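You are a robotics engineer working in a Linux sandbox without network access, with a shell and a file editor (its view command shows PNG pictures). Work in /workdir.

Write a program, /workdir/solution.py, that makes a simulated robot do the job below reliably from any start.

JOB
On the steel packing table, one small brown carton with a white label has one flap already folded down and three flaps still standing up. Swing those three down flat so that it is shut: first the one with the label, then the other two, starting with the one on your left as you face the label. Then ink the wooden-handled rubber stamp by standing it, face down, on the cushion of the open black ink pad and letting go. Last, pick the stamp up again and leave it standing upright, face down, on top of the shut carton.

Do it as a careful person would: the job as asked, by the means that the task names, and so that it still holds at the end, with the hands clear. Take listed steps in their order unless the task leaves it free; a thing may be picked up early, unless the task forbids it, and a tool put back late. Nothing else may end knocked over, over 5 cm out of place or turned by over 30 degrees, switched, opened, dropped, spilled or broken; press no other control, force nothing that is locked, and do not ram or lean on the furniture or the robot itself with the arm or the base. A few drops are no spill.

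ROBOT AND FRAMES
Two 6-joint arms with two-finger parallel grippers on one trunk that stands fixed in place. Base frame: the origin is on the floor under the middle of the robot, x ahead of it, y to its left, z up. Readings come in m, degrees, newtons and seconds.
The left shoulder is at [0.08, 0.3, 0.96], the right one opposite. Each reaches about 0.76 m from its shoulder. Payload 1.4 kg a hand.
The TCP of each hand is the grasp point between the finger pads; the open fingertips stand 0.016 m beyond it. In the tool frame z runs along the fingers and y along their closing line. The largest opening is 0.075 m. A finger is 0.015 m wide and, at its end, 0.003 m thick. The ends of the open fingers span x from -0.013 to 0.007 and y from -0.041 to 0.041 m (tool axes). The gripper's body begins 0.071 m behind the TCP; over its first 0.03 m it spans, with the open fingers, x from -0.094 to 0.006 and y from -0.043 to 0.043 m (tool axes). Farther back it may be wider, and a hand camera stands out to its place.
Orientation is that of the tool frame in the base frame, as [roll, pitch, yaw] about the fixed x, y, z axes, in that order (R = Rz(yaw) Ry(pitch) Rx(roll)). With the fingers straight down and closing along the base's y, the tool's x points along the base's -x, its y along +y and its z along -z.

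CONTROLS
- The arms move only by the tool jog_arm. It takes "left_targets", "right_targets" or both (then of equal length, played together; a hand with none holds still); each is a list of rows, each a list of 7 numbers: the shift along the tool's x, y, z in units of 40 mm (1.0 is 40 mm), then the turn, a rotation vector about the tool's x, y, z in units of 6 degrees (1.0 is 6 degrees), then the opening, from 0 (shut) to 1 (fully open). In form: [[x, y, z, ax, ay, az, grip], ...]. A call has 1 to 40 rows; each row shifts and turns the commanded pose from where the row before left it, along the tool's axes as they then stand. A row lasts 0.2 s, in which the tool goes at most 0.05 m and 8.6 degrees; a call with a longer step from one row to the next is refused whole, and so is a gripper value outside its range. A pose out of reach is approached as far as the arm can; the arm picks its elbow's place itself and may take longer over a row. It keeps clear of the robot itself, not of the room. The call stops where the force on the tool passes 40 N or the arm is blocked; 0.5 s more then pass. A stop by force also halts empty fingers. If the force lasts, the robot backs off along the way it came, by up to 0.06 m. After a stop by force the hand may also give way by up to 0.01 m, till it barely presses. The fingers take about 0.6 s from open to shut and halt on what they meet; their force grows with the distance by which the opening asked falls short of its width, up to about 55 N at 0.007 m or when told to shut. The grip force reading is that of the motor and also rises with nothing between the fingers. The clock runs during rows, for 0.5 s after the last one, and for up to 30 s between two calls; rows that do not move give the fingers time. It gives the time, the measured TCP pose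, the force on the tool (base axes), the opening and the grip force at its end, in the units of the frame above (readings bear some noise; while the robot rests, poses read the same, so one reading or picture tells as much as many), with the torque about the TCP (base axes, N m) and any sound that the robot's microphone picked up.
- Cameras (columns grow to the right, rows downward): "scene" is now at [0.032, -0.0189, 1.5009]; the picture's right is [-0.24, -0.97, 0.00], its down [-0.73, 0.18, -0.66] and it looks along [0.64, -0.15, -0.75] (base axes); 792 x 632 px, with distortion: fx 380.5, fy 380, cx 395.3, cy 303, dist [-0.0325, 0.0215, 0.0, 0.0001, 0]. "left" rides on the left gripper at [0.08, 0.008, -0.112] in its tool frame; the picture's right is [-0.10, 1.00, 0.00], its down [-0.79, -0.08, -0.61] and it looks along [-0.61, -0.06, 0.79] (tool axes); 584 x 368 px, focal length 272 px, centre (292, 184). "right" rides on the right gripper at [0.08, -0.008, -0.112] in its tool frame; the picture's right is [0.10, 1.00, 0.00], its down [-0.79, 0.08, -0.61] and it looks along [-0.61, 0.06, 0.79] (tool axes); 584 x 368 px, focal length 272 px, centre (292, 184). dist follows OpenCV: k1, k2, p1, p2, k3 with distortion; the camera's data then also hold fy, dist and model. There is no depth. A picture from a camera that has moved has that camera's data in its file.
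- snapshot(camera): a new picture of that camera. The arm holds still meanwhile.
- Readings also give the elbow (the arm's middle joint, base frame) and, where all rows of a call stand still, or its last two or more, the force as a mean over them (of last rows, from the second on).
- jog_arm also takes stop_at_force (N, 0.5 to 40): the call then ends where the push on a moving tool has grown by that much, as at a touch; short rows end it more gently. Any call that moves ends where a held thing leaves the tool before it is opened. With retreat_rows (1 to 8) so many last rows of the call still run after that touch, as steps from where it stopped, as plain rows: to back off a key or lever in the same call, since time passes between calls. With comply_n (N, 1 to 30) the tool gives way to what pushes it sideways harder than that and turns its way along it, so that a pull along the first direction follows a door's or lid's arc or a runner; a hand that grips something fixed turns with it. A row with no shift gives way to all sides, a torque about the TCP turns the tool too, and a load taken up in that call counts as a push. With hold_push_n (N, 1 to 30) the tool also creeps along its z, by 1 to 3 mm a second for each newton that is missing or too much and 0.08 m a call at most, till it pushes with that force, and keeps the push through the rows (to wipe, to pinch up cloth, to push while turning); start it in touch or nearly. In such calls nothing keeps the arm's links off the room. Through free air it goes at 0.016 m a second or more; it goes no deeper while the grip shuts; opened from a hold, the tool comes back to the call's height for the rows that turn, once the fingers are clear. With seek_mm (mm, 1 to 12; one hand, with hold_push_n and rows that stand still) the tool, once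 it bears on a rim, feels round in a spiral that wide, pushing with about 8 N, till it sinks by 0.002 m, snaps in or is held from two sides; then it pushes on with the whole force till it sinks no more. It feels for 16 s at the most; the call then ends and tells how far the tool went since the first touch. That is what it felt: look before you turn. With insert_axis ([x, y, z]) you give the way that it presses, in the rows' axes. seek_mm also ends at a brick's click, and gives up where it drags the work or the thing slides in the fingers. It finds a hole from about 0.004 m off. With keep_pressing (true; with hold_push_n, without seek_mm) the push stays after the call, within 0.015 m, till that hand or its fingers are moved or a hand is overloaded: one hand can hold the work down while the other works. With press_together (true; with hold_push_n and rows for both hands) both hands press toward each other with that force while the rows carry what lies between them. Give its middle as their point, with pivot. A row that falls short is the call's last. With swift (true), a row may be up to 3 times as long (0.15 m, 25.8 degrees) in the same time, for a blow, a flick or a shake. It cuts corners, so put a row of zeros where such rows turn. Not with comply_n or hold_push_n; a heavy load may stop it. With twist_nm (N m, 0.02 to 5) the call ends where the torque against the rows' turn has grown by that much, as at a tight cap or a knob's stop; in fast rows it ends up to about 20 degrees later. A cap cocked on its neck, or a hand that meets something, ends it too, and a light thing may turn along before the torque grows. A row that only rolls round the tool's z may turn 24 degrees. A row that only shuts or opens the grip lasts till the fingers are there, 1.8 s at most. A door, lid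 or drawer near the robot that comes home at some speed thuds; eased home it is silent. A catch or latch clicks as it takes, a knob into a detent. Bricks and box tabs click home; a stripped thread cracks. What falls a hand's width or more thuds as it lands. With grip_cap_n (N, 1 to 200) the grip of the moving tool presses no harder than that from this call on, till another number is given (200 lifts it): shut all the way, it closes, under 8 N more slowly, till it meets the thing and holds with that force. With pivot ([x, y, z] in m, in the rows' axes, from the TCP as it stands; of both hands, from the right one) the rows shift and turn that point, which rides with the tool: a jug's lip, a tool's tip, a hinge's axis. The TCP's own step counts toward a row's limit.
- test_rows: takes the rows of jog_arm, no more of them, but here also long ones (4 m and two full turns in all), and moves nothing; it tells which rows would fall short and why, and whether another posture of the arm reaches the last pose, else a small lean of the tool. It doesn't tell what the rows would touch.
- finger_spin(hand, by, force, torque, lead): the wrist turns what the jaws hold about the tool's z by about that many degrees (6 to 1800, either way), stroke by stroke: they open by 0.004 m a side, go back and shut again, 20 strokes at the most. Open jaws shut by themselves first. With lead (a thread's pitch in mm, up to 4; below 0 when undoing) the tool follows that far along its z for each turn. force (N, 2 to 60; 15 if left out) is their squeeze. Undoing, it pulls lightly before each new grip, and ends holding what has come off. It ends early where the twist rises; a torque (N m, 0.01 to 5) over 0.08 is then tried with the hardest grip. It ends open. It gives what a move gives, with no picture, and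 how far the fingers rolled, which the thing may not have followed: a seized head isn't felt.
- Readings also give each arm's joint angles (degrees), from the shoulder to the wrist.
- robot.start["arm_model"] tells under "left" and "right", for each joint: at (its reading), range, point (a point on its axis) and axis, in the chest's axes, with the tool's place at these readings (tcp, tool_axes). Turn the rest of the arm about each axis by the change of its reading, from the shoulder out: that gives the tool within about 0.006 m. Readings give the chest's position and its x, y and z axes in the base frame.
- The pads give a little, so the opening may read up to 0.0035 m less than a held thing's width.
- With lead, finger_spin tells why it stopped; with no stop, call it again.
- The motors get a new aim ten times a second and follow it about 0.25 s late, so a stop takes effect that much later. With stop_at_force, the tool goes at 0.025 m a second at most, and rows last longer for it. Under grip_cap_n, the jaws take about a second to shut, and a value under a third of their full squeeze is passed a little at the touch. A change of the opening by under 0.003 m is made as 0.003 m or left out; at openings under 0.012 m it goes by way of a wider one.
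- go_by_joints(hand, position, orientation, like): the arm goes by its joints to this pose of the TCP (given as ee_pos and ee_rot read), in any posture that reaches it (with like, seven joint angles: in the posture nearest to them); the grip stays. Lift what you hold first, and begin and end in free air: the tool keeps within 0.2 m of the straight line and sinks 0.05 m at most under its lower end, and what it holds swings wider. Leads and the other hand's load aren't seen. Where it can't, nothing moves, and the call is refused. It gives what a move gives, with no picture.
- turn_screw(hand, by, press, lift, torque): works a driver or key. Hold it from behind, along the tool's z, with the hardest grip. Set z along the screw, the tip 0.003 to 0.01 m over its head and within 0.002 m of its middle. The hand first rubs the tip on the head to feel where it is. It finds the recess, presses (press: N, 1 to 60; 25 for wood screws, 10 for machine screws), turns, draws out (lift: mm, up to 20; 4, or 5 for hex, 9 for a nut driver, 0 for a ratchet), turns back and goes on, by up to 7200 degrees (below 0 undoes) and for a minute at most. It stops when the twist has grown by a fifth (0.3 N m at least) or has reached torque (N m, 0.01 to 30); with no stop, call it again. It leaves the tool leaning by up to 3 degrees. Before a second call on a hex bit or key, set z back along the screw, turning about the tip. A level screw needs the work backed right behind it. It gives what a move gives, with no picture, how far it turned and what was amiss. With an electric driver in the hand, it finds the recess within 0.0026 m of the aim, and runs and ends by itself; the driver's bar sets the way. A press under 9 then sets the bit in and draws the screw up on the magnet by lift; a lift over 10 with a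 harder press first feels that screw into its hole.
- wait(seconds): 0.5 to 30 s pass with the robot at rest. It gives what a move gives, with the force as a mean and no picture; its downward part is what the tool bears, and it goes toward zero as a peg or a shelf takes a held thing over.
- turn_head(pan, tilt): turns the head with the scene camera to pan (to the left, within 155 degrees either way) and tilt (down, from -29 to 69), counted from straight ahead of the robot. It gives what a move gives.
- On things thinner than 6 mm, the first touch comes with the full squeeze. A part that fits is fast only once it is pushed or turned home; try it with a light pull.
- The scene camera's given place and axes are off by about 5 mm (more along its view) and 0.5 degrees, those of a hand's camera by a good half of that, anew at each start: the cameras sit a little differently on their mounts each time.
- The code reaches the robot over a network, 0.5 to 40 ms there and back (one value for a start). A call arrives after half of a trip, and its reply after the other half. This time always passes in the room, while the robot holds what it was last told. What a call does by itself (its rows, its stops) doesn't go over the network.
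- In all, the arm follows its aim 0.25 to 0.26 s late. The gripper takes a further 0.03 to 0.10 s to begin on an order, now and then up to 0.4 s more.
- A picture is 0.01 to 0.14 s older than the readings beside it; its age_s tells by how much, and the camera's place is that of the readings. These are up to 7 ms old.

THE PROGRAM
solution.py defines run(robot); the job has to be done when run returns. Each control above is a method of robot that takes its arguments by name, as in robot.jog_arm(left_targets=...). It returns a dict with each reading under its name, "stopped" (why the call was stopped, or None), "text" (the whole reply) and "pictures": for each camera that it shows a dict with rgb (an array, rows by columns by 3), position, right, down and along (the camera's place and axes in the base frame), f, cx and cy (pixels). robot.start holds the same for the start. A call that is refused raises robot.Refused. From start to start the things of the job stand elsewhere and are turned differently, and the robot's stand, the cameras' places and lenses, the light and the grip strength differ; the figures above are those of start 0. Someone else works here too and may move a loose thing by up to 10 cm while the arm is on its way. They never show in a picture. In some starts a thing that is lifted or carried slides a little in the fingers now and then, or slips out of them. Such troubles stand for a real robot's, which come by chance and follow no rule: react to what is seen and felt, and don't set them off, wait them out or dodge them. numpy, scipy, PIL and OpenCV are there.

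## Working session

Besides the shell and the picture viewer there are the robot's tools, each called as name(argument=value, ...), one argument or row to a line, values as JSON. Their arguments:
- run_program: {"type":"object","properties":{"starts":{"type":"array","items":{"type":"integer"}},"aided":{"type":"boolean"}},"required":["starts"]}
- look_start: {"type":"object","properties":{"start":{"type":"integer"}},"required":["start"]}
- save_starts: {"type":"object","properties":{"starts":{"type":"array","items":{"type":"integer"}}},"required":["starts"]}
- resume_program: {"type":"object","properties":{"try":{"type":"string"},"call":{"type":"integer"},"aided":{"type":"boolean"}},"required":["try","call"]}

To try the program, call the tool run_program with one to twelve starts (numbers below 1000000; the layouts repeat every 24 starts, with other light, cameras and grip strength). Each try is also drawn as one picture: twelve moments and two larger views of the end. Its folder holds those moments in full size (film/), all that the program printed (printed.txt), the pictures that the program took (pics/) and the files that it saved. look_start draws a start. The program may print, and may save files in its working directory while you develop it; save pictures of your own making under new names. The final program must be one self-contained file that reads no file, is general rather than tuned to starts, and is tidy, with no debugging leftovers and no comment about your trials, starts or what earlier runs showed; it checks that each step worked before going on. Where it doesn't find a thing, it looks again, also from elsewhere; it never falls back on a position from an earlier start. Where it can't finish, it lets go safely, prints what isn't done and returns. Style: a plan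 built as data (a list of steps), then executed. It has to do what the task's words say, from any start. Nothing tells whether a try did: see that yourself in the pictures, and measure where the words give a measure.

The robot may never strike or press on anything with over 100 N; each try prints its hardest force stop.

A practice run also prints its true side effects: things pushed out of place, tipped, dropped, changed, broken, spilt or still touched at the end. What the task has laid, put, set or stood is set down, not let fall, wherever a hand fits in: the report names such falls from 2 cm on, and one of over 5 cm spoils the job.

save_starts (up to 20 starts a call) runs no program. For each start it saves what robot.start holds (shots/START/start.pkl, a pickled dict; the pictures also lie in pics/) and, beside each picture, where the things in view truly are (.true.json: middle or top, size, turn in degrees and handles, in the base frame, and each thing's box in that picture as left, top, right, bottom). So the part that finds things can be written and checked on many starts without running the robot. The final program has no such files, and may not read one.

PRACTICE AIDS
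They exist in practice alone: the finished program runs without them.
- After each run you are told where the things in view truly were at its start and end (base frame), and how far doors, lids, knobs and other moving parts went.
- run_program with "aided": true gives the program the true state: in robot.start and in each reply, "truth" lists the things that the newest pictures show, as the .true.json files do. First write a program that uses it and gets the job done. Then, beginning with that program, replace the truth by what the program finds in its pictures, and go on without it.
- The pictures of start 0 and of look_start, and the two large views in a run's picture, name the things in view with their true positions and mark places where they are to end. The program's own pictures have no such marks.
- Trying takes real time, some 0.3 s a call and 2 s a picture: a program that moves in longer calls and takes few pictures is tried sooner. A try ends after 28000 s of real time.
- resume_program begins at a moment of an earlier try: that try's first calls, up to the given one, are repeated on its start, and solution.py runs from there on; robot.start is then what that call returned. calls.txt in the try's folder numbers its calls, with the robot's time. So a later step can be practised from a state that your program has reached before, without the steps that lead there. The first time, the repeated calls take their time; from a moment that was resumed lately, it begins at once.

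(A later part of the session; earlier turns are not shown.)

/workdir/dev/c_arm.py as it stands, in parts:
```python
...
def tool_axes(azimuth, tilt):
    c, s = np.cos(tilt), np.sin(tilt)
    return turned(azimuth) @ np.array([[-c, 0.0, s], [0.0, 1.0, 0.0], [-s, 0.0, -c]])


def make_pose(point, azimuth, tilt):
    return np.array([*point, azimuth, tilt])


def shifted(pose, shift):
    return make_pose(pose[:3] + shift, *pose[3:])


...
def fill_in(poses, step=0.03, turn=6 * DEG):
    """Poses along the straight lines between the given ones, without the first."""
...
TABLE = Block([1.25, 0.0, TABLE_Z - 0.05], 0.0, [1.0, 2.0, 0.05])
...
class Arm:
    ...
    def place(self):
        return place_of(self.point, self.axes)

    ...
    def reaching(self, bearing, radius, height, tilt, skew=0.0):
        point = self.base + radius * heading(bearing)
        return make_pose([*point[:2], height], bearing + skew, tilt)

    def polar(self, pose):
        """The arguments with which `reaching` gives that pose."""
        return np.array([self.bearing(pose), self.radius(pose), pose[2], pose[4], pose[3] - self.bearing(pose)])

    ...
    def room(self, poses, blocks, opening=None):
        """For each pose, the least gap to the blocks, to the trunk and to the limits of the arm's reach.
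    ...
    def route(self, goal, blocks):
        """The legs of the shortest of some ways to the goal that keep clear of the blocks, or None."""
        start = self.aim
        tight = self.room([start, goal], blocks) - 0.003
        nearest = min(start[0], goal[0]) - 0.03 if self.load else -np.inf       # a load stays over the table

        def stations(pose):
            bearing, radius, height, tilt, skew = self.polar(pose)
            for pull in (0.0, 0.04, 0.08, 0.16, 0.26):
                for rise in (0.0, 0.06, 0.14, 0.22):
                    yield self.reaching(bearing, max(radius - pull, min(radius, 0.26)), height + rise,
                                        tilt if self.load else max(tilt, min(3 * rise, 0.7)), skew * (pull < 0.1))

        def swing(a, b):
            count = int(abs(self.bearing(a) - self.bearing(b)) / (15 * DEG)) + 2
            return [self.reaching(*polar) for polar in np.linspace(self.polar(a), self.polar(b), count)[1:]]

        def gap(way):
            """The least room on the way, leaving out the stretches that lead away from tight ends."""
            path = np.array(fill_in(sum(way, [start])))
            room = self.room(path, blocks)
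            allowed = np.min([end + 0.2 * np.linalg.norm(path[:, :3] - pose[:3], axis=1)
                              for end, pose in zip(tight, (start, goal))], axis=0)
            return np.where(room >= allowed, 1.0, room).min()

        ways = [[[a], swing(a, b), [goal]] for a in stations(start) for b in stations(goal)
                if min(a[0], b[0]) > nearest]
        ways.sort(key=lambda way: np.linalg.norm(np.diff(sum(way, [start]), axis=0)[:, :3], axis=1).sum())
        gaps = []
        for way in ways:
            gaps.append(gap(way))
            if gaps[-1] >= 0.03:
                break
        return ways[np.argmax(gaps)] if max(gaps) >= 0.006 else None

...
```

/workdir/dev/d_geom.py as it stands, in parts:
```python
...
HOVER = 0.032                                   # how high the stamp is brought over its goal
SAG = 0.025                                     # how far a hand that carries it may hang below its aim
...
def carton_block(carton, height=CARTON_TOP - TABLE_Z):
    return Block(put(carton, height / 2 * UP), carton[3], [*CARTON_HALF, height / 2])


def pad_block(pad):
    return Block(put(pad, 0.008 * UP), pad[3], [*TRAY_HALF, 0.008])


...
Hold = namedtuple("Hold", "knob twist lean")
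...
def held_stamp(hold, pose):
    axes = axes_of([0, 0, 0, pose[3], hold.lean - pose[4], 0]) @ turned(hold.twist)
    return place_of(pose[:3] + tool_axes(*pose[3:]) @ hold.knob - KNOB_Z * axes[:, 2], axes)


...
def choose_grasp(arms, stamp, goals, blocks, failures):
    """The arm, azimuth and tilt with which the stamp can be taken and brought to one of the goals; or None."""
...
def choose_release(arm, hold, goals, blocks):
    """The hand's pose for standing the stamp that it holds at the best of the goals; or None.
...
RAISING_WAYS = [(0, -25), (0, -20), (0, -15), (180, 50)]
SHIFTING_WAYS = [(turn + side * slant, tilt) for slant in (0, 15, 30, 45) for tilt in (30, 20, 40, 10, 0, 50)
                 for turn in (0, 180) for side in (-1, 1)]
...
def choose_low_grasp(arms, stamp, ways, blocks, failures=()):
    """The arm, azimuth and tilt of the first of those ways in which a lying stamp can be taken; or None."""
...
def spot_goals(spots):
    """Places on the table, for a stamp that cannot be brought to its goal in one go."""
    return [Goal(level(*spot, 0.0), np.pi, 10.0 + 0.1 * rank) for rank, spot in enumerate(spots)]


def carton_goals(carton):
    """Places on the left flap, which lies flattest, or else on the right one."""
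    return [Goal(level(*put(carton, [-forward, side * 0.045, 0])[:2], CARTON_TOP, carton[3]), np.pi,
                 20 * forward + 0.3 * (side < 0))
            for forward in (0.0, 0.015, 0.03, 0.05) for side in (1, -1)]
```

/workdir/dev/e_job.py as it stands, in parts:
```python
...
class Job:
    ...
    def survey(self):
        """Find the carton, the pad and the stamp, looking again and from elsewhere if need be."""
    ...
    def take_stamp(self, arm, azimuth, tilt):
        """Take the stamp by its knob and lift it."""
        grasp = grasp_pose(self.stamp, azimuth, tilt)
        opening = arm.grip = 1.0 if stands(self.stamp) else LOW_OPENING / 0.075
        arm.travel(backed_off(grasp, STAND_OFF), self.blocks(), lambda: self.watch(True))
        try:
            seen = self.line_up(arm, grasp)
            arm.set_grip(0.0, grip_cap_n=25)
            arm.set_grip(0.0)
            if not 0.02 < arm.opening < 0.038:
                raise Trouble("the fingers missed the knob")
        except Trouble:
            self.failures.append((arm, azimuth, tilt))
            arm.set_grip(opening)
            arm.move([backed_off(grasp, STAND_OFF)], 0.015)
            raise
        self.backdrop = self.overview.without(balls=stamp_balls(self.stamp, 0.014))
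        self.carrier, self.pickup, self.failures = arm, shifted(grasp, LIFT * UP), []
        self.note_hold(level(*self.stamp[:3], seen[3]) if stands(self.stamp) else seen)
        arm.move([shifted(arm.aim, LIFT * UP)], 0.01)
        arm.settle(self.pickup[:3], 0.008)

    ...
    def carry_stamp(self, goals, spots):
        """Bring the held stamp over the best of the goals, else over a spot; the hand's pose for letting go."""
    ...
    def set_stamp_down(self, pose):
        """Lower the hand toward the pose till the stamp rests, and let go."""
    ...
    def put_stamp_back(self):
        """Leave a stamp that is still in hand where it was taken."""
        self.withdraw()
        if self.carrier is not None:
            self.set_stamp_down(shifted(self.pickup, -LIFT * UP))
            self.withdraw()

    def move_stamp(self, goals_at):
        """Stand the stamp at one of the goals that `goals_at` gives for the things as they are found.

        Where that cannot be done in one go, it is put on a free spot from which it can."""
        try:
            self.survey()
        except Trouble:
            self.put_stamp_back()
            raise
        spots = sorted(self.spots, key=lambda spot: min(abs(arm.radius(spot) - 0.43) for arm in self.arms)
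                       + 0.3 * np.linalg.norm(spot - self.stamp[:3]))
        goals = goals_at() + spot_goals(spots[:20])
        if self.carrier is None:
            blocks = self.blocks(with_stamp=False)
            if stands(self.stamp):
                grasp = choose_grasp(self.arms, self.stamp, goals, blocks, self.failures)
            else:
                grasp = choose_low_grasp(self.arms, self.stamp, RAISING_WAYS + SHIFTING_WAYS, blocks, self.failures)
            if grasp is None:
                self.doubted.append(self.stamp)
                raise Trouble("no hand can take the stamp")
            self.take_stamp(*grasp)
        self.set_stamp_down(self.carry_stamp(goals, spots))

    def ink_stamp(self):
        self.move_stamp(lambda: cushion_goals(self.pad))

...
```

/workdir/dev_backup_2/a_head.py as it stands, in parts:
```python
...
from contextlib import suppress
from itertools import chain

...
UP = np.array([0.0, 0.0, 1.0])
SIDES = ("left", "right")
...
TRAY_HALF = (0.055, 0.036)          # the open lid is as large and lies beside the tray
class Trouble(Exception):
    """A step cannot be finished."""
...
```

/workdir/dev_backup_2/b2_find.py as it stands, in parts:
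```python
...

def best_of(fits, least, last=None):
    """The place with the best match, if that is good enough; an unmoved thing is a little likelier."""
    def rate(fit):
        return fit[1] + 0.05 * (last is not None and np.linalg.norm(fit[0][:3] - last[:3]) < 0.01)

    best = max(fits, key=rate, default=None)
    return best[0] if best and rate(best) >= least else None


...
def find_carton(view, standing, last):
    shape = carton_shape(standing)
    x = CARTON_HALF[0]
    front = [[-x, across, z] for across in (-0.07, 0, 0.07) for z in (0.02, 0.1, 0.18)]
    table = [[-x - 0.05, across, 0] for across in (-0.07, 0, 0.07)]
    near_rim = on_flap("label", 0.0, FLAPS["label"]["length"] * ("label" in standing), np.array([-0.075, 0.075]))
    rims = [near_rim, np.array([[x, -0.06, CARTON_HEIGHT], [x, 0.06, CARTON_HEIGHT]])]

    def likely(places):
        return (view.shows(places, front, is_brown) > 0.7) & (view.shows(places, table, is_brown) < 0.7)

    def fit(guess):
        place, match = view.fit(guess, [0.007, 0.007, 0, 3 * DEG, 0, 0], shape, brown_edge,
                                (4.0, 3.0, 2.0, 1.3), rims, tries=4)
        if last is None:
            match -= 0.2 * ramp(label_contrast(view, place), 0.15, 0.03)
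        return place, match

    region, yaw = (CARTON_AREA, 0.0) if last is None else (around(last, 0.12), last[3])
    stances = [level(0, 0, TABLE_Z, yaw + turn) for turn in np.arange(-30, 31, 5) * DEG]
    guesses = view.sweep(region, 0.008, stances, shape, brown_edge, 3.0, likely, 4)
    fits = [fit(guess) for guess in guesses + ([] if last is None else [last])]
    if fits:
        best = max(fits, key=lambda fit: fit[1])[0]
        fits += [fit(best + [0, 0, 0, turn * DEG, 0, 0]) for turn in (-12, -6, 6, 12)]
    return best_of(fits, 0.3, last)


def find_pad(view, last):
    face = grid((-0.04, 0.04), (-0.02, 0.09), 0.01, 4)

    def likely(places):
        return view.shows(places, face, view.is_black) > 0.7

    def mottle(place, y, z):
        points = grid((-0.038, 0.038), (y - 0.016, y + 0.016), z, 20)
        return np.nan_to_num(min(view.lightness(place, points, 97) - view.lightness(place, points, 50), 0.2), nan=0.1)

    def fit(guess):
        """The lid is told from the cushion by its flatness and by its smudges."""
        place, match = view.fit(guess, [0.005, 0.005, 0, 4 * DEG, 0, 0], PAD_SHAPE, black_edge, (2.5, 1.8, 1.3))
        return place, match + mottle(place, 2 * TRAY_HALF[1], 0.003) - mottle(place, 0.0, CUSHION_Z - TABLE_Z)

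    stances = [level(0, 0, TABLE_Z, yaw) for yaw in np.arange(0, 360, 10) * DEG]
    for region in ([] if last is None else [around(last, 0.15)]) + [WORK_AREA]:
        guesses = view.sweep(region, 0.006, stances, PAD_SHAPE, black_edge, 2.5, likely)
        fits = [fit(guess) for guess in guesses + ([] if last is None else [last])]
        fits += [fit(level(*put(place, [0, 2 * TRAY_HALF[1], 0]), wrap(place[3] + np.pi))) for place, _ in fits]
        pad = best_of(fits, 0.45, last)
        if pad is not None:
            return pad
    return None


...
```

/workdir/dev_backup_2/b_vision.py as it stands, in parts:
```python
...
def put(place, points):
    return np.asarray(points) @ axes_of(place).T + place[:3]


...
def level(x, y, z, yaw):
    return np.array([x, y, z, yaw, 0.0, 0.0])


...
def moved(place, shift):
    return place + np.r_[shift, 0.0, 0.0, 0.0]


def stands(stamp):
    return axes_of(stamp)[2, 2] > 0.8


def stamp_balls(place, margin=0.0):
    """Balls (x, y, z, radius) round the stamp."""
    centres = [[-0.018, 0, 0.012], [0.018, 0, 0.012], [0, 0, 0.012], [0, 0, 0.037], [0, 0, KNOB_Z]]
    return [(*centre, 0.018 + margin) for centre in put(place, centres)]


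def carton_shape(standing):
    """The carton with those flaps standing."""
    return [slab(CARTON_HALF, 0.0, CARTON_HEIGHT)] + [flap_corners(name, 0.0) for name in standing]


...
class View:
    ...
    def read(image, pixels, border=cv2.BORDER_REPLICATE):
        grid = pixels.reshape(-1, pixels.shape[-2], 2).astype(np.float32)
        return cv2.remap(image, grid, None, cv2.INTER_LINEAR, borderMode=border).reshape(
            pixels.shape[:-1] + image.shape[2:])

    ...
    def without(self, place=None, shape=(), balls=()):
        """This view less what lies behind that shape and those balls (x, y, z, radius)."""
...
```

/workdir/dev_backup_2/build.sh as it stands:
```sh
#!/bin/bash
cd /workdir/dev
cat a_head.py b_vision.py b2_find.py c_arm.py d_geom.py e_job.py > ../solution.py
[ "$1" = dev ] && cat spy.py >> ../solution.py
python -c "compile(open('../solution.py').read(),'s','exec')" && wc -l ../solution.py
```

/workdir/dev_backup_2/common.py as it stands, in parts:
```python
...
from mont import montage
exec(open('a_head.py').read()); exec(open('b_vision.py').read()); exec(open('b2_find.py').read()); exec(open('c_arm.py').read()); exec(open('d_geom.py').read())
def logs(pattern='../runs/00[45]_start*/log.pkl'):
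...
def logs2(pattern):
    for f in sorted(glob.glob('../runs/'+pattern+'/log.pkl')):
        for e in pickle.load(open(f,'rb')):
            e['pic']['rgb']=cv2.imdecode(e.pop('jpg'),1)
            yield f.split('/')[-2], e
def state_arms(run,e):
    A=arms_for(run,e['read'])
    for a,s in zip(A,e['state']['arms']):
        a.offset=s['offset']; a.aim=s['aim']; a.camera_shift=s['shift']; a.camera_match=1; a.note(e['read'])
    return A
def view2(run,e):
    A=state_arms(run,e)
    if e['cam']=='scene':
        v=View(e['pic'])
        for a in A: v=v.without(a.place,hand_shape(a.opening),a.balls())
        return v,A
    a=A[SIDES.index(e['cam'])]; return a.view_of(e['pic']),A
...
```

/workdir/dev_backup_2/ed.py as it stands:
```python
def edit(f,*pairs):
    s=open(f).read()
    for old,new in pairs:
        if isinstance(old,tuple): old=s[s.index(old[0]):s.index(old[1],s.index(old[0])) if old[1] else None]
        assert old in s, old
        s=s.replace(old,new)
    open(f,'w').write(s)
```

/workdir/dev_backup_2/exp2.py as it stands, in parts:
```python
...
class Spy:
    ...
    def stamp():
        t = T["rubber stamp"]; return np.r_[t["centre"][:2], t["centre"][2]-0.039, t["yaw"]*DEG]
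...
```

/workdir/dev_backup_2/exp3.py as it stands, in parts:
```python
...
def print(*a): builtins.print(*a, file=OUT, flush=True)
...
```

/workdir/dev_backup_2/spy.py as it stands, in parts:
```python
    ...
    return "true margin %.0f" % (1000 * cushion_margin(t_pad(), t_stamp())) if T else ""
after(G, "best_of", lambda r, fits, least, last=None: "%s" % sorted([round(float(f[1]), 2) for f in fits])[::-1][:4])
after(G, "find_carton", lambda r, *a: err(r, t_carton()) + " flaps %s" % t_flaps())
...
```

View /workdir/runs/019_start8030/film.png

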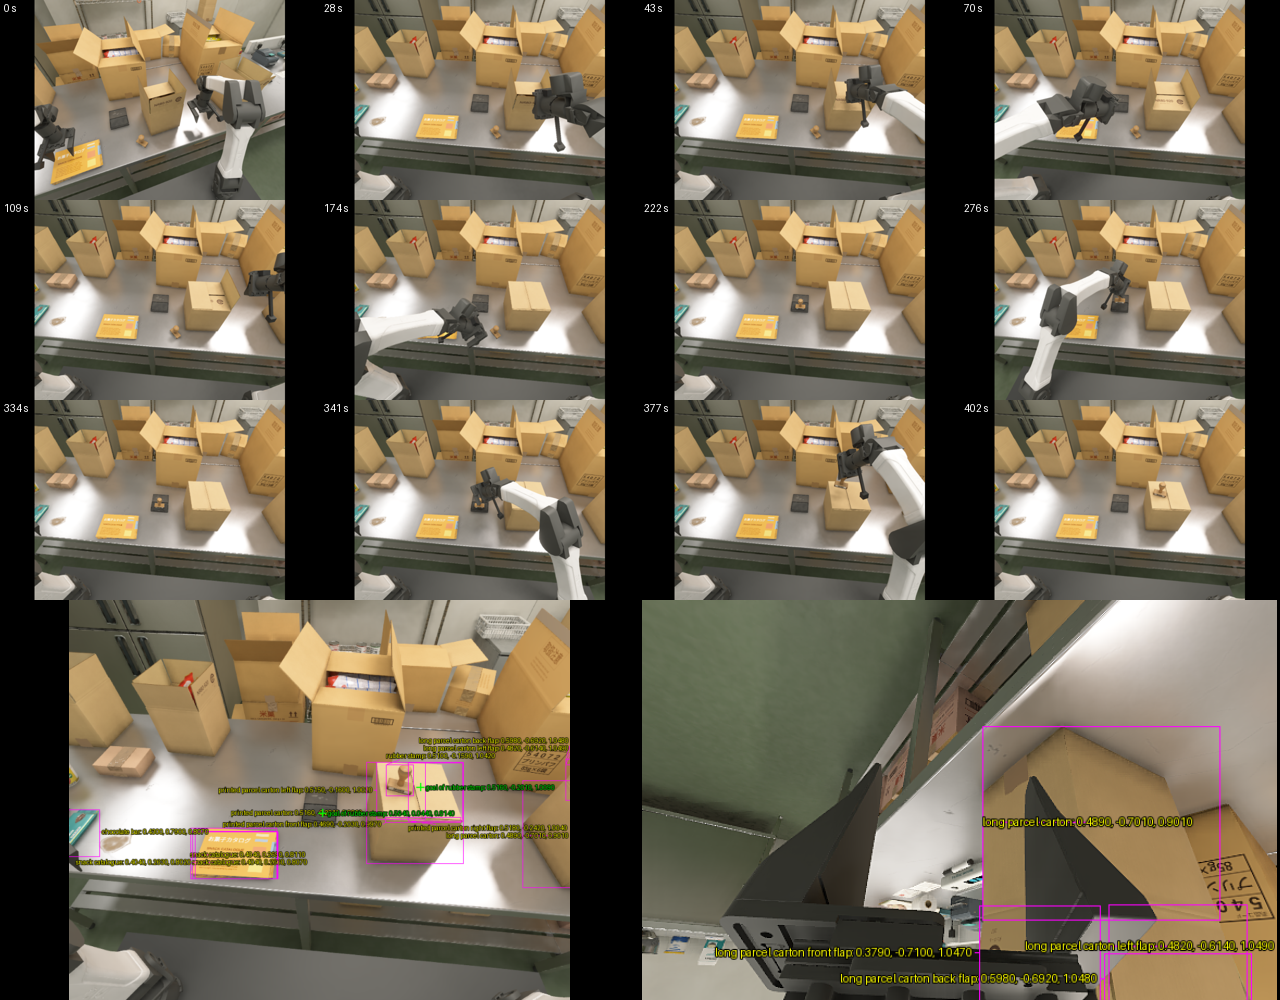

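```bash
cd /workdir/dev; grep -B1 "find_pad" ../runs/019_start8030/out.txt | cut -c1-100; cat > v.py <<'E'
exec(open('common.py').read())
E_={e['call']:(run,e) for run,e in logs2('019_start8030')}
run,e=E_[171]
A=state_arms(run,e); a=A[1]; st=e['state']; hold=Hold(*st['hold'])
print(a.aim,a.point,st['carton'])
a.aim_axes=tool_axes(*a.aim[3:])
ld=held_stamp(hold,make_pose(a.point,*a.aim[3:]))
a.load=[(*((c-a.point)@a.aim_axes),r) for *c,r in stamp_balls(ld)+stamp_balls(moved(ld,-SAG*UP))]
blocks=[TABLE,carton_block(st['carton']),pad_block(st['pad'])]
pose=choose_release(a,hold,carton_goals(st['carton']),blocks); print(pose)
arr=[shifted(pose,(HOVER+r)*UP) for r in (SAG,SAG/2,0)]; print(a.room(arr,blocks),a.room(arr,[]),a.room([a.aim],blocks),a.room([a.aim],[]))
for goal in arr:
    way=a.route(goal,blocks); print(way and [np.round(l[-1],3) for l in way])
    if way:
        path=np.array(fill_in(sum(way,[a.aim])))
        print(np.round(a.room(path,blocks),3)); print(np.round(a.room(path,[]),3))
for rise in (0,.06,.14,.18,.2,.22): 
    b,r,h,t,s=a.polar(a.aim)
    print(rise,[ (round(a.room([p],blocks)[0],3),round(a.room([p],[])[0],3)) for p in [a.reaching(b,r-pull,h+rise,t,s) for pull in (0,.04,.08,.16,.26)]])
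E
python v.py
```

```text
  [75] best_of [0.83, 0.83, 0.46, 0.46]
  [75] find_pad [ 0.565  0.053  0.8   -1.564  0.     0.   ] (20s)
--
  [111] best_of [0.72, 0.72, 0.71, 0.71]
  [111] find_pad [0.628 0.053 0.8   1.557 0.    0.   ] (8s)
--
  [112] best_of [0.75, 0.75, 0.74, 0.74]
  [112] find_pad [0.565 0.053 0.8   4.72  0.    0.   ] (7s)
--
  [149] best_of [0.74, 0.74, 0.74, 0.74]
  [149] find_pad [ 0.565  0.053  0.8   -1.564  0.     0.   ] (7s)
--
  [150] best_of [0.76, 0.76, 0.75, 0.75]
  [150] find_pad [ 0.565  0.053  0.8   -1.564  0.     0.   ]
--
  [171] best_of [0.53, 0.53, 0.49, 0.49]
  [171] find_pad [0.585 0.001 0.8   0.004 0.    0.   ]
--
  [196] best_of [0.82, 0.82, 0.82, 0.46]
  [196] find_pad [0.565 0.053 0.8   4.72  0.    0.   ]
[0.56369176 0.05542793 0.92567316 0.61422729 0.6981317 ] [0.55948323 0.05523697 0.91539567] [ 0.51812405 -0.18999131  0.8         0.03221808  0.          0.        ]
[ 0.51790027 -0.1445991   1.05649567  0.3268548   0.6981317 ]
[0.01964823 0.0135     0.001     ] [0.01964823 0.02862648 0.03744671] [0.01470622] [0.01470622]
None
None
None
0 [(np.float64(0.015), np.float64(0.015)), (np.float64(0.025), np.float64(0.052)), (np.float64(0.027), np.float64(0.089)), (np.float64(-0.013), np.float64(0.137)), (np.float64(0.036), np.float64(0.07))]
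0.06 [(np.float64(-0.009), np.float64(-0.009)), (np.float64(0.027), np.float64(0.027)), (np.float64(0.031), np.float64(0.061)), (np.float64(0.028), np.float64(0.128)), (np.float64(0.041), np.float64(0.086))]
0.14 [(np.float64(-0.049), np.float64(-0.049)), (np.float64(-0.016), np.float64(-0.016)), (np.float64(0.016), np.float64(0.016)), (np.float64(0.029), np.float64(0.076)), (np.float64(0.049), np.float64(0.114))]
0.18 [(np.float64(-0.072), np.float64(-0.072)), (np.float64(-0.04), np.float64(-0.04)), (np.float64(-0.01), np.float64(-0.01)), (np.float64(0.041), np.float64(0.046)), (np.float64(0.058), np.float64(0.106))]
0.2 [(np.float64(-0.084), np.float64(-0.084)), (np.float64(-0.053), np.float64(-0.053)), (np.float64(-0.024), np.float64(-0.024)), (np.float64(0.031), np.float64(0.031)), (np.float64(0.069), np.float64(0.088))]
0.22 [(np.float64(-0.097), np.float64(-0.097)), (np.float64(-0.066), np.float64(-0.066)), (np.float64(-0.037), np.float64(-0.037)), (np.float64(0.016), np.float64(0.016)), (np.float64(0.071), np.float64(0.071))]
```

```bash
cd /workdir/dev; cat t_plan.py; cat > v2.py <<'E'
from ed import edit
edit('c_arm.py',
(('''        nearest = min(start[0], goal[0]) - 0.03''','''        def swing(a, b):'''),
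'''        nearest = min(start[0], goal[0]) - 0.03 if self.load else -np.inf

        def stations(pose):
            bearing, radius, height, tilt, skew = self.polar(pose)
            others = [self.reaching(bearing, max(radius - pull, min(radius, 0.26)), height + rise,
                                    tilt if self.load else max(tilt, min(3 * rise, 0.7)), skew * (pull < 0.1))
                      for pull in (0.0, 0.04, 0.08, 0.12, 0.17, 0.26) for rise in (0.0, 0.06, 0.14, 0.18, 0.22)]
            return others[:1] + list(compress(others[1:], self.room(others[1:], blocks) > 0.0))

'''),
('''            """The least room on the way, leaving out the stretches that lead away from tight ends."""''',
'''            """The least room on the way, leaving out the stretches that lead away from tight ends.

            Carrying a load toward the table's edge counts like a narrow place."""'''),
('''            return np.where(room >= allowed, 1.0, room).min()
''','''            return min(np.where(room >= allowed, 1.0, room).min(), 0.03 + 0.2 * (path[:, 0].min() - nearest))
'''),
('''        ways = [[[a], swing(a, b), [goal]] for a in stations(start) for b in stations(goal)
                if min(a[0], b[0]) > nearest]
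''','''        ways = [[[a], swing(a, b), [goal]] for a, b in product(stations(start), stations(goal))]
'''))
edit('a_head.py',('from itertools import chain','from itertools import chain, compress, product'))
E
python v2.py; time python v.py 2>&1 | head -24
```

```text
exec(open('common.py').read())
for s,S,T in shots():
    if s%2!=int(sys.argv[1]): continue
    t=time.time(); A=make_arms(S); c=tr_carton(T); o=[s]; standing=['label','left','right']
    try: pad=tr_pad(T); st=tr_stamp(T)
    except KeyError: print(s,'no truth'); continue
    B=lambda: [TABLE,carton_block(c)]+[flap_block(c,n) for n in standing]
    g=[]
    for a in A:
        up=make_pose([*a.aim[:2],max(a.aim[2],0.97)],*a.aim[3:])
        g.append(a.room(fill_in([a.aim,up,a.reaching(a.bearing(a.aim),0.26,1.0,15*DEG),a.rest]),B()).min()); a.aim=a.rest
    o.append('%.3f'%min(g))
    for n in list(standing):
        a,p=choose_push(A,c,n,standing); a.grip=0; w=a.route(push_start(c,n,*p),B()); standing.remove(n)
        e=push_pose(c,n,90*DEG,*p); a.aim=make_pose([*e[:2],1.08],*e[3:]); w2=a.route(a.rest,B()); a.aim=a.rest
        o.append('%s %.0f %.0f/%.0f%s%s'%(a.side[0],p[0]*1000,p[1]/DEG,p[2]/DEG,'' if w else ' NOWAY','' if w2 else ' NOBACK'))
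    for goals in (cushion_goals(pad),carton_goals(c)):
        r=choose_carry(A,st,goals,B())
        if r is None: o.append('NONE'); break
        a,tilt,a1,goal,a2=r; a.grip=1; g1=grasp_pose(st,a1,tilt); g2=grasp_pose(goal,a2,tilt)
        w=[a.route(backed_off(g1,0.07),B()+[stamp_block(st)])]
        a.aim=shifted(g1,0.045*UP); a.load=[(*((put(st,[x,0,0.012])-g1[:3])@tool_axes(a1,tilt)),0.018) for x in (-0.018,0,0.018)]
        w.append(a.route(shifted(g2,HOVER*UP),B())); a.load=[]
        room=a.room([g1,g2],B(),0.075)
        o.append('%s t%.0f %.0f>%.0f y%.0f u%.0f r%s'%(a.side[0],tilt/DEG,(a1-a.bearing(st))/DEG,(a2-a.bearing(goal))/DEG,wrap(st[3]+a2-a1-goal[3],np.pi)/DEG,(goal[0]-c[0])*1000*(goal[2]>1),(room*1000).round().astype(int)))
        st=level(*goal[:3],st[3]+a2-a1); a.aim=backed_off(g2,0.07); w.append(a.route(a.rest,B()+[stamp_block(st)])); a.aim=a.rest
        if not all(w): o.append('NOWAY%s'%[bool(x) for x in w])
    print(*o,'%.0fs'%(time.time()-t),sep=' | ',flush=True)
[0.56369176 0.05542793 0.92567316 0.61422729 0.6981317 ] [0.55948323 0.05523697 0.91539567] [ 0.51812405 -0.18999131  0.8         0.03221808  0.          0.        ]
[ 0.51790027 -0.1445991   1.05649567  0.3268548   0.6981317 ]
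[0.01964823 0.0135     0.001     ] [0.01964823 0.02862648 0.03744671] [0.01470622] [0.01470622]
[array([ 0.466, -0.014,  1.106,  0.614,  0.698]), array([ 0.518, -0.145,  1.113,  0.327,  0.698]), array([ 0.518, -0.145,  1.113,  0.327,  0.698])]
[0.02  0.025 0.027 0.029 0.029 0.027 0.024 0.019 0.02  0.02  0.019 0.02
 0.02  0.02  0.02 ]
[0.02  0.025 0.027 0.029 0.029 0.027 0.024 0.019 0.02  0.02  0.019 0.02
 0.02  0.02  0.02 ]
[array([ 0.466, -0.014,  1.106,  0.614,  0.698]), array([ 0.442, -0.17 ,  1.161,  0.327,  0.698]), array([ 0.518, -0.145,  1.101,  0.327,  0.698])]
[0.02  0.025 0.027 0.029 0.029 0.027 0.024 0.019 0.023 0.027 0.028 0.031
 0.032 0.032 0.033 0.033 0.029 0.014]
[0.02  0.025 0.027 0.029 0.029 0.027 0.024 0.019 0.023 0.027 0.028 0.031
 0.032 0.032 0.033 0.033 0.031 0.029]
[array([ 0.466, -0.014,  1.106,  0.614,  0.698]), array([ 0.48 , -0.157,  1.148,  0.327,  0.698]), array([ 0.518, -0.145,  1.088,  0.327,  0.698])]
[0.02  0.025 0.027 0.029 0.029 0.027 0.024 0.019 0.02  0.021 0.02  0.021
 0.02  0.019 0.026 0.021 0.001]
[0.02  0.025 0.027 0.029 0.029 0.027 0.024 0.019 0.02  0.021 0.02  0.021
 0.02  0.019 0.026 0.032 0.037]
0 [(np.float64(0.015), np.float64(0.015)), (np.float64(0.025), np.float64(0.052)), (np.float64(0.027), np.float64(0.089)), (np.float64(-0.013), np.float64(0.137)), (np.float64(0.036), np.float64(0.07))]
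0.06 [(np.float64(-0.009), np.float64(-0.009)), (np.float64(0.027), np.float64(0.027)), (np.float64(0.031), np.float64(0.061)), (np.float64(0.028), np.float64(0.128)), (np.float64(0.041), np.float64(0.086))]
0.14 [(np.float64(-0.049), np.float64(-0.049)), (np.float64(-0.016), np.float64(-0.016)), (np.float64(0.016), np.float64(0.016)), (np.float64(0.029), np.float64(0.076)), (np.float64(0.049), np.float64(0.114))]
0.18 [(np.float64(-0.072), np.float64(-0.072)), (np.float64(-0.04), np.float64(-0.04)), (np.float64(-0.01), np.float64(-0.01)), (np.float64(0.041), np.float64(0.046)), (np.float64(0.058), np.float64(0.106))]
0.2 [(np.float64(-0.084), np.float64(-0.084)), (np.float64(-0.053), np.float64(-0.053)), (np.float64(-0.024), np.float64(-0.024)), (np.float64(0.031), np.float64(0.031)), (np.float64(0.069), np.float64(0.088))]
0.22 [(np.float64(-0.097), np.float64(-0.097)), (np.float64(-0.066), np.float64(-0.066)), (np.float64(-0.037), np.float64(-0.037)), (np.float64(0.016), np.float64(0.016)), (np.float64(0.071), np.float64(0.071))]
real	0m4.260s
user	0m4.307s
sys	0m0.155s
```

```bash
cd /workdir/dev; cat > v.py <<'E'
exec(open('common.py').read())
import builtins
real=best_of
def best_of(fits,least,last=None,*a):
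    flip=level(*put(last,[0,2*TRAY_HALF[1],0]),0)
    g=lambda c:max([f[1] for f in fits if c(f[0])],default=0)
    near=lambda p,q:np.linalg.norm(p[:3]-q[:3])<0.012
    print('   same %.2f flip %.2f other %.2f'%(g(lambda p:near(p,last)),g(lambda p:near(p,flip)),g(lambda p:not near(p,last) and not near(p,flip))),flush=True)
    return last
for run,e in logs2(sys.argv[1]):
    st=e['state']
    if e['cam']=='scene' and 'survey' in e['who'] and st['pad'] is not None and ('move_stamp' not in e['who'] or st['carrier']):
        v,A=view2(run,e); v=v.without(st['carton'],carton_shape([]))
        if st['carrier']:
            a=A[SIDES.index(st['carrier'])]; v=v.without(balls=stamp_balls(held_stamp(Hold(*st['hold']),make_pose(a.point,*a.aim[3:])),0.014))
        else: v=v.without(balls=stamp_balls(st['stamp'],0.008))
        print(run,e['call'],st['carrier'],round(st['stamp'][2],3),end='')
        find_pad(v,st['pad'])
E
(python v.py '018*' > /tmp/a.txt &  python v.py '019*' > /tmp/b.txt; wait); cat /tmp/a.txt /tmp/b.txt
```

```text
018_start8016 117 None 0.814   same 0.83 flip 0.55 other 0.00
018_start8016 158 None 1.003   same 0.80 flip 0.48 other 0.31
018_start8017 104 None 0.814   same 0.67 flip 0.57 other 0.56
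018_start8017 147 None 0.814   same 0.74 flip 0.55 other 0.56
018_start8017 176 left 0.814   same 0.34 flip 0.40 other 0.44
018_start8017 201 None 1.003   same 0.37 flip 0.23 other 0.75
018_start8018 118 None 0.814   same 0.63 flip 0.46 other 0.37
018_start8018 156 None 1.003   same 0.74 flip 0.44 other 0.44
018_start8019 116 None 0.814   same 0.62 flip 0.38 other 0.49
018_start8019 154 None 1.003   same 0.70 flip 0.35 other 0.32
018_start8020 114 None 0.814   same 0.76 flip 0.70 other 0.00
018_start8020 155 None 1.003   same 0.80 flip 0.48 other 0.40
018_start8021 104 None 0.814   same 0.76 flip 0.56 other 0.35
018_start8021 139 None 1.003   same 0.81 flip 0.39 other 0.34
018_start8022 108 None 0.814   same 0.65 flip 0.60 other 0.15
018_start8022 146 None 1.003   same 0.78 flip 0.41 other 0.45
018_start8023 112 None 0.814   same 0.72 flip 0.42 other 0.42
018_start8023 155 None 1.003   same 0.77 flip 0.35 other 0.43
019_start8024 130 None 0.814   same 0.66 flip 0.45 other 0.47
019_start8024 170 None 1.003   same 0.70 flip 0.42 other 0.44
019_start8025 105 None 0.814   same 0.58 flip 0.39 other 0.40
019_start8025 147 None 1.003   same 0.73 flip 0.32 other 0.38
019_start8026 113 None 0.814   same 0.75 flip 0.34 other 0.42
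019_start8026 152 None 1.003   same 0.78 flip 0.26 other 0.44
019_start8027 115 None 0.814   same 0.71 flip 0.49 other 0.43
019_start8027 154 None 1.003   same 0.78 flip 0.34 other 0.45
019_start8028 118 None 0.814   same 0.74 flip 0.45 other 0.49
019_start8028 154 None 1.003   same 0.71 flip 0.43 other 0.39
019_start8029 106 None 0.814   same 0.67 flip 0.46 other 0.51
019_start8029 146 None 1.003   same 0.74 flip 0.35 other 0.47
019_start8030 111 None 0.814   same 0.66 flip 0.72 other 0.00
019_start8030 149 None 0.814   same 0.74 flip 0.72 other 0.44
019_start8030 171 right 0.814   same 0.42 flip 0.49 other 0.53
019_start8030 196 None 1.003   same 0.28 flip 0.36 other 0.82
019_start8031 118 None 0.814   same 0.70 flip 0.65 other 0.50
019_start8031 152 None 1.003   same 0.73 flip 0.49 other 0.37
```

```bash
cd /workdir/dev; cat > v2.py <<'E'
from ed import edit
edit('b2_find.py',
('''def best_of(fits, least, last=None):
    """The place with the best match, if that is good enough; an unmoved thing is a little likelier."""
    def rate(fit):
        return fit[1] + 0.05 * (last''','''def best_of(fits, least, last, trust):
    """The place with the best match, if that is good enough; staying at the last place adds `trust`."""
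    def rate(fit):
        return fit[1] + trust * (last'''),
('return best_of(fits, 0.3, last)','return best_of(fits, 0.3, last, 0.05)'),
('pad = best_of(fits, 0.45, last)','pad = best_of(fits, 0.45, last, 0.15)'))
edit('spy.py',('lambda r, fits, least, last=None:','lambda r, fits, *a:'))
edit('e_job.py',
(('''    def move_stamp(self, goals_at):''','''    def ink_stamp(self):'''),
'''    def fetch_stamp(self, goals):
        """Take the stamp in a way that suits the goals, or, if it lies, in one that helps to raise it."""
        blocks = self.blocks(with_stamp=False)
        if stands(self.stamp):
            grasp = choose_grasp(self.arms, self.stamp, goals, blocks, self.failures)
        else:
            grasp = choose_low_grasp(self.arms, self.stamp, RAISING_WAYS + SHIFTING_WAYS, blocks, self.failures)
        if grasp is None:
            self.doubted.append(self.stamp)
            raise Trouble("no hand can take the stamp")
        self.take_stamp(*grasp)

    def move_stamp(self, goals_at):
        """Stand the stamp at one of the goals that `goals_at` gives for the things as they are found.

        Where that cannot be done in one go, it is put on a free spot from which it can.
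        A hold that has led to trouble twice is given up."""
        try:
            self.survey()
            spots = sorted(self.spots, key=lambda spot: min(abs(arm.radius(spot) - 0.43) for arm in self.arms)
                           + 0.3 * np.linalg.norm(spot - self.stamp[:3]))
            goals = goals_at() + spot_goals(spots[:20])
            if self.carrier is None:
                self.fetch_stamp(goals)
            self.set_stamp_down(self.carry_stamp(goals, spots))
        except Trouble as trouble:
            if self.carrier is not None:
                self.failures.append((self.carrier, *self.pickup[3:]))
                if len(self.failures) >= 2:
                    print(f"{trouble}; the stamp is put back")
                    self.put_stamp_back()
            raise

'''),
('''        except Trouble as trouble:
            if self.carrier is not None:
                self.failures.append((self.carrier, *self.pickup[3:]))
                if len(self.failures) >= 2:
                    print(f"{trouble}; the stamp is put back")
''','''        except Trouble:
            if self.carrier is not None:
                self.failures.append((self.carrier, *self.pickup[3:]))
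                if len(self.failures) >= 2:
'''))
E
python v2.py; ./build.sh dev
```

```text
1629 ../solution.py
```

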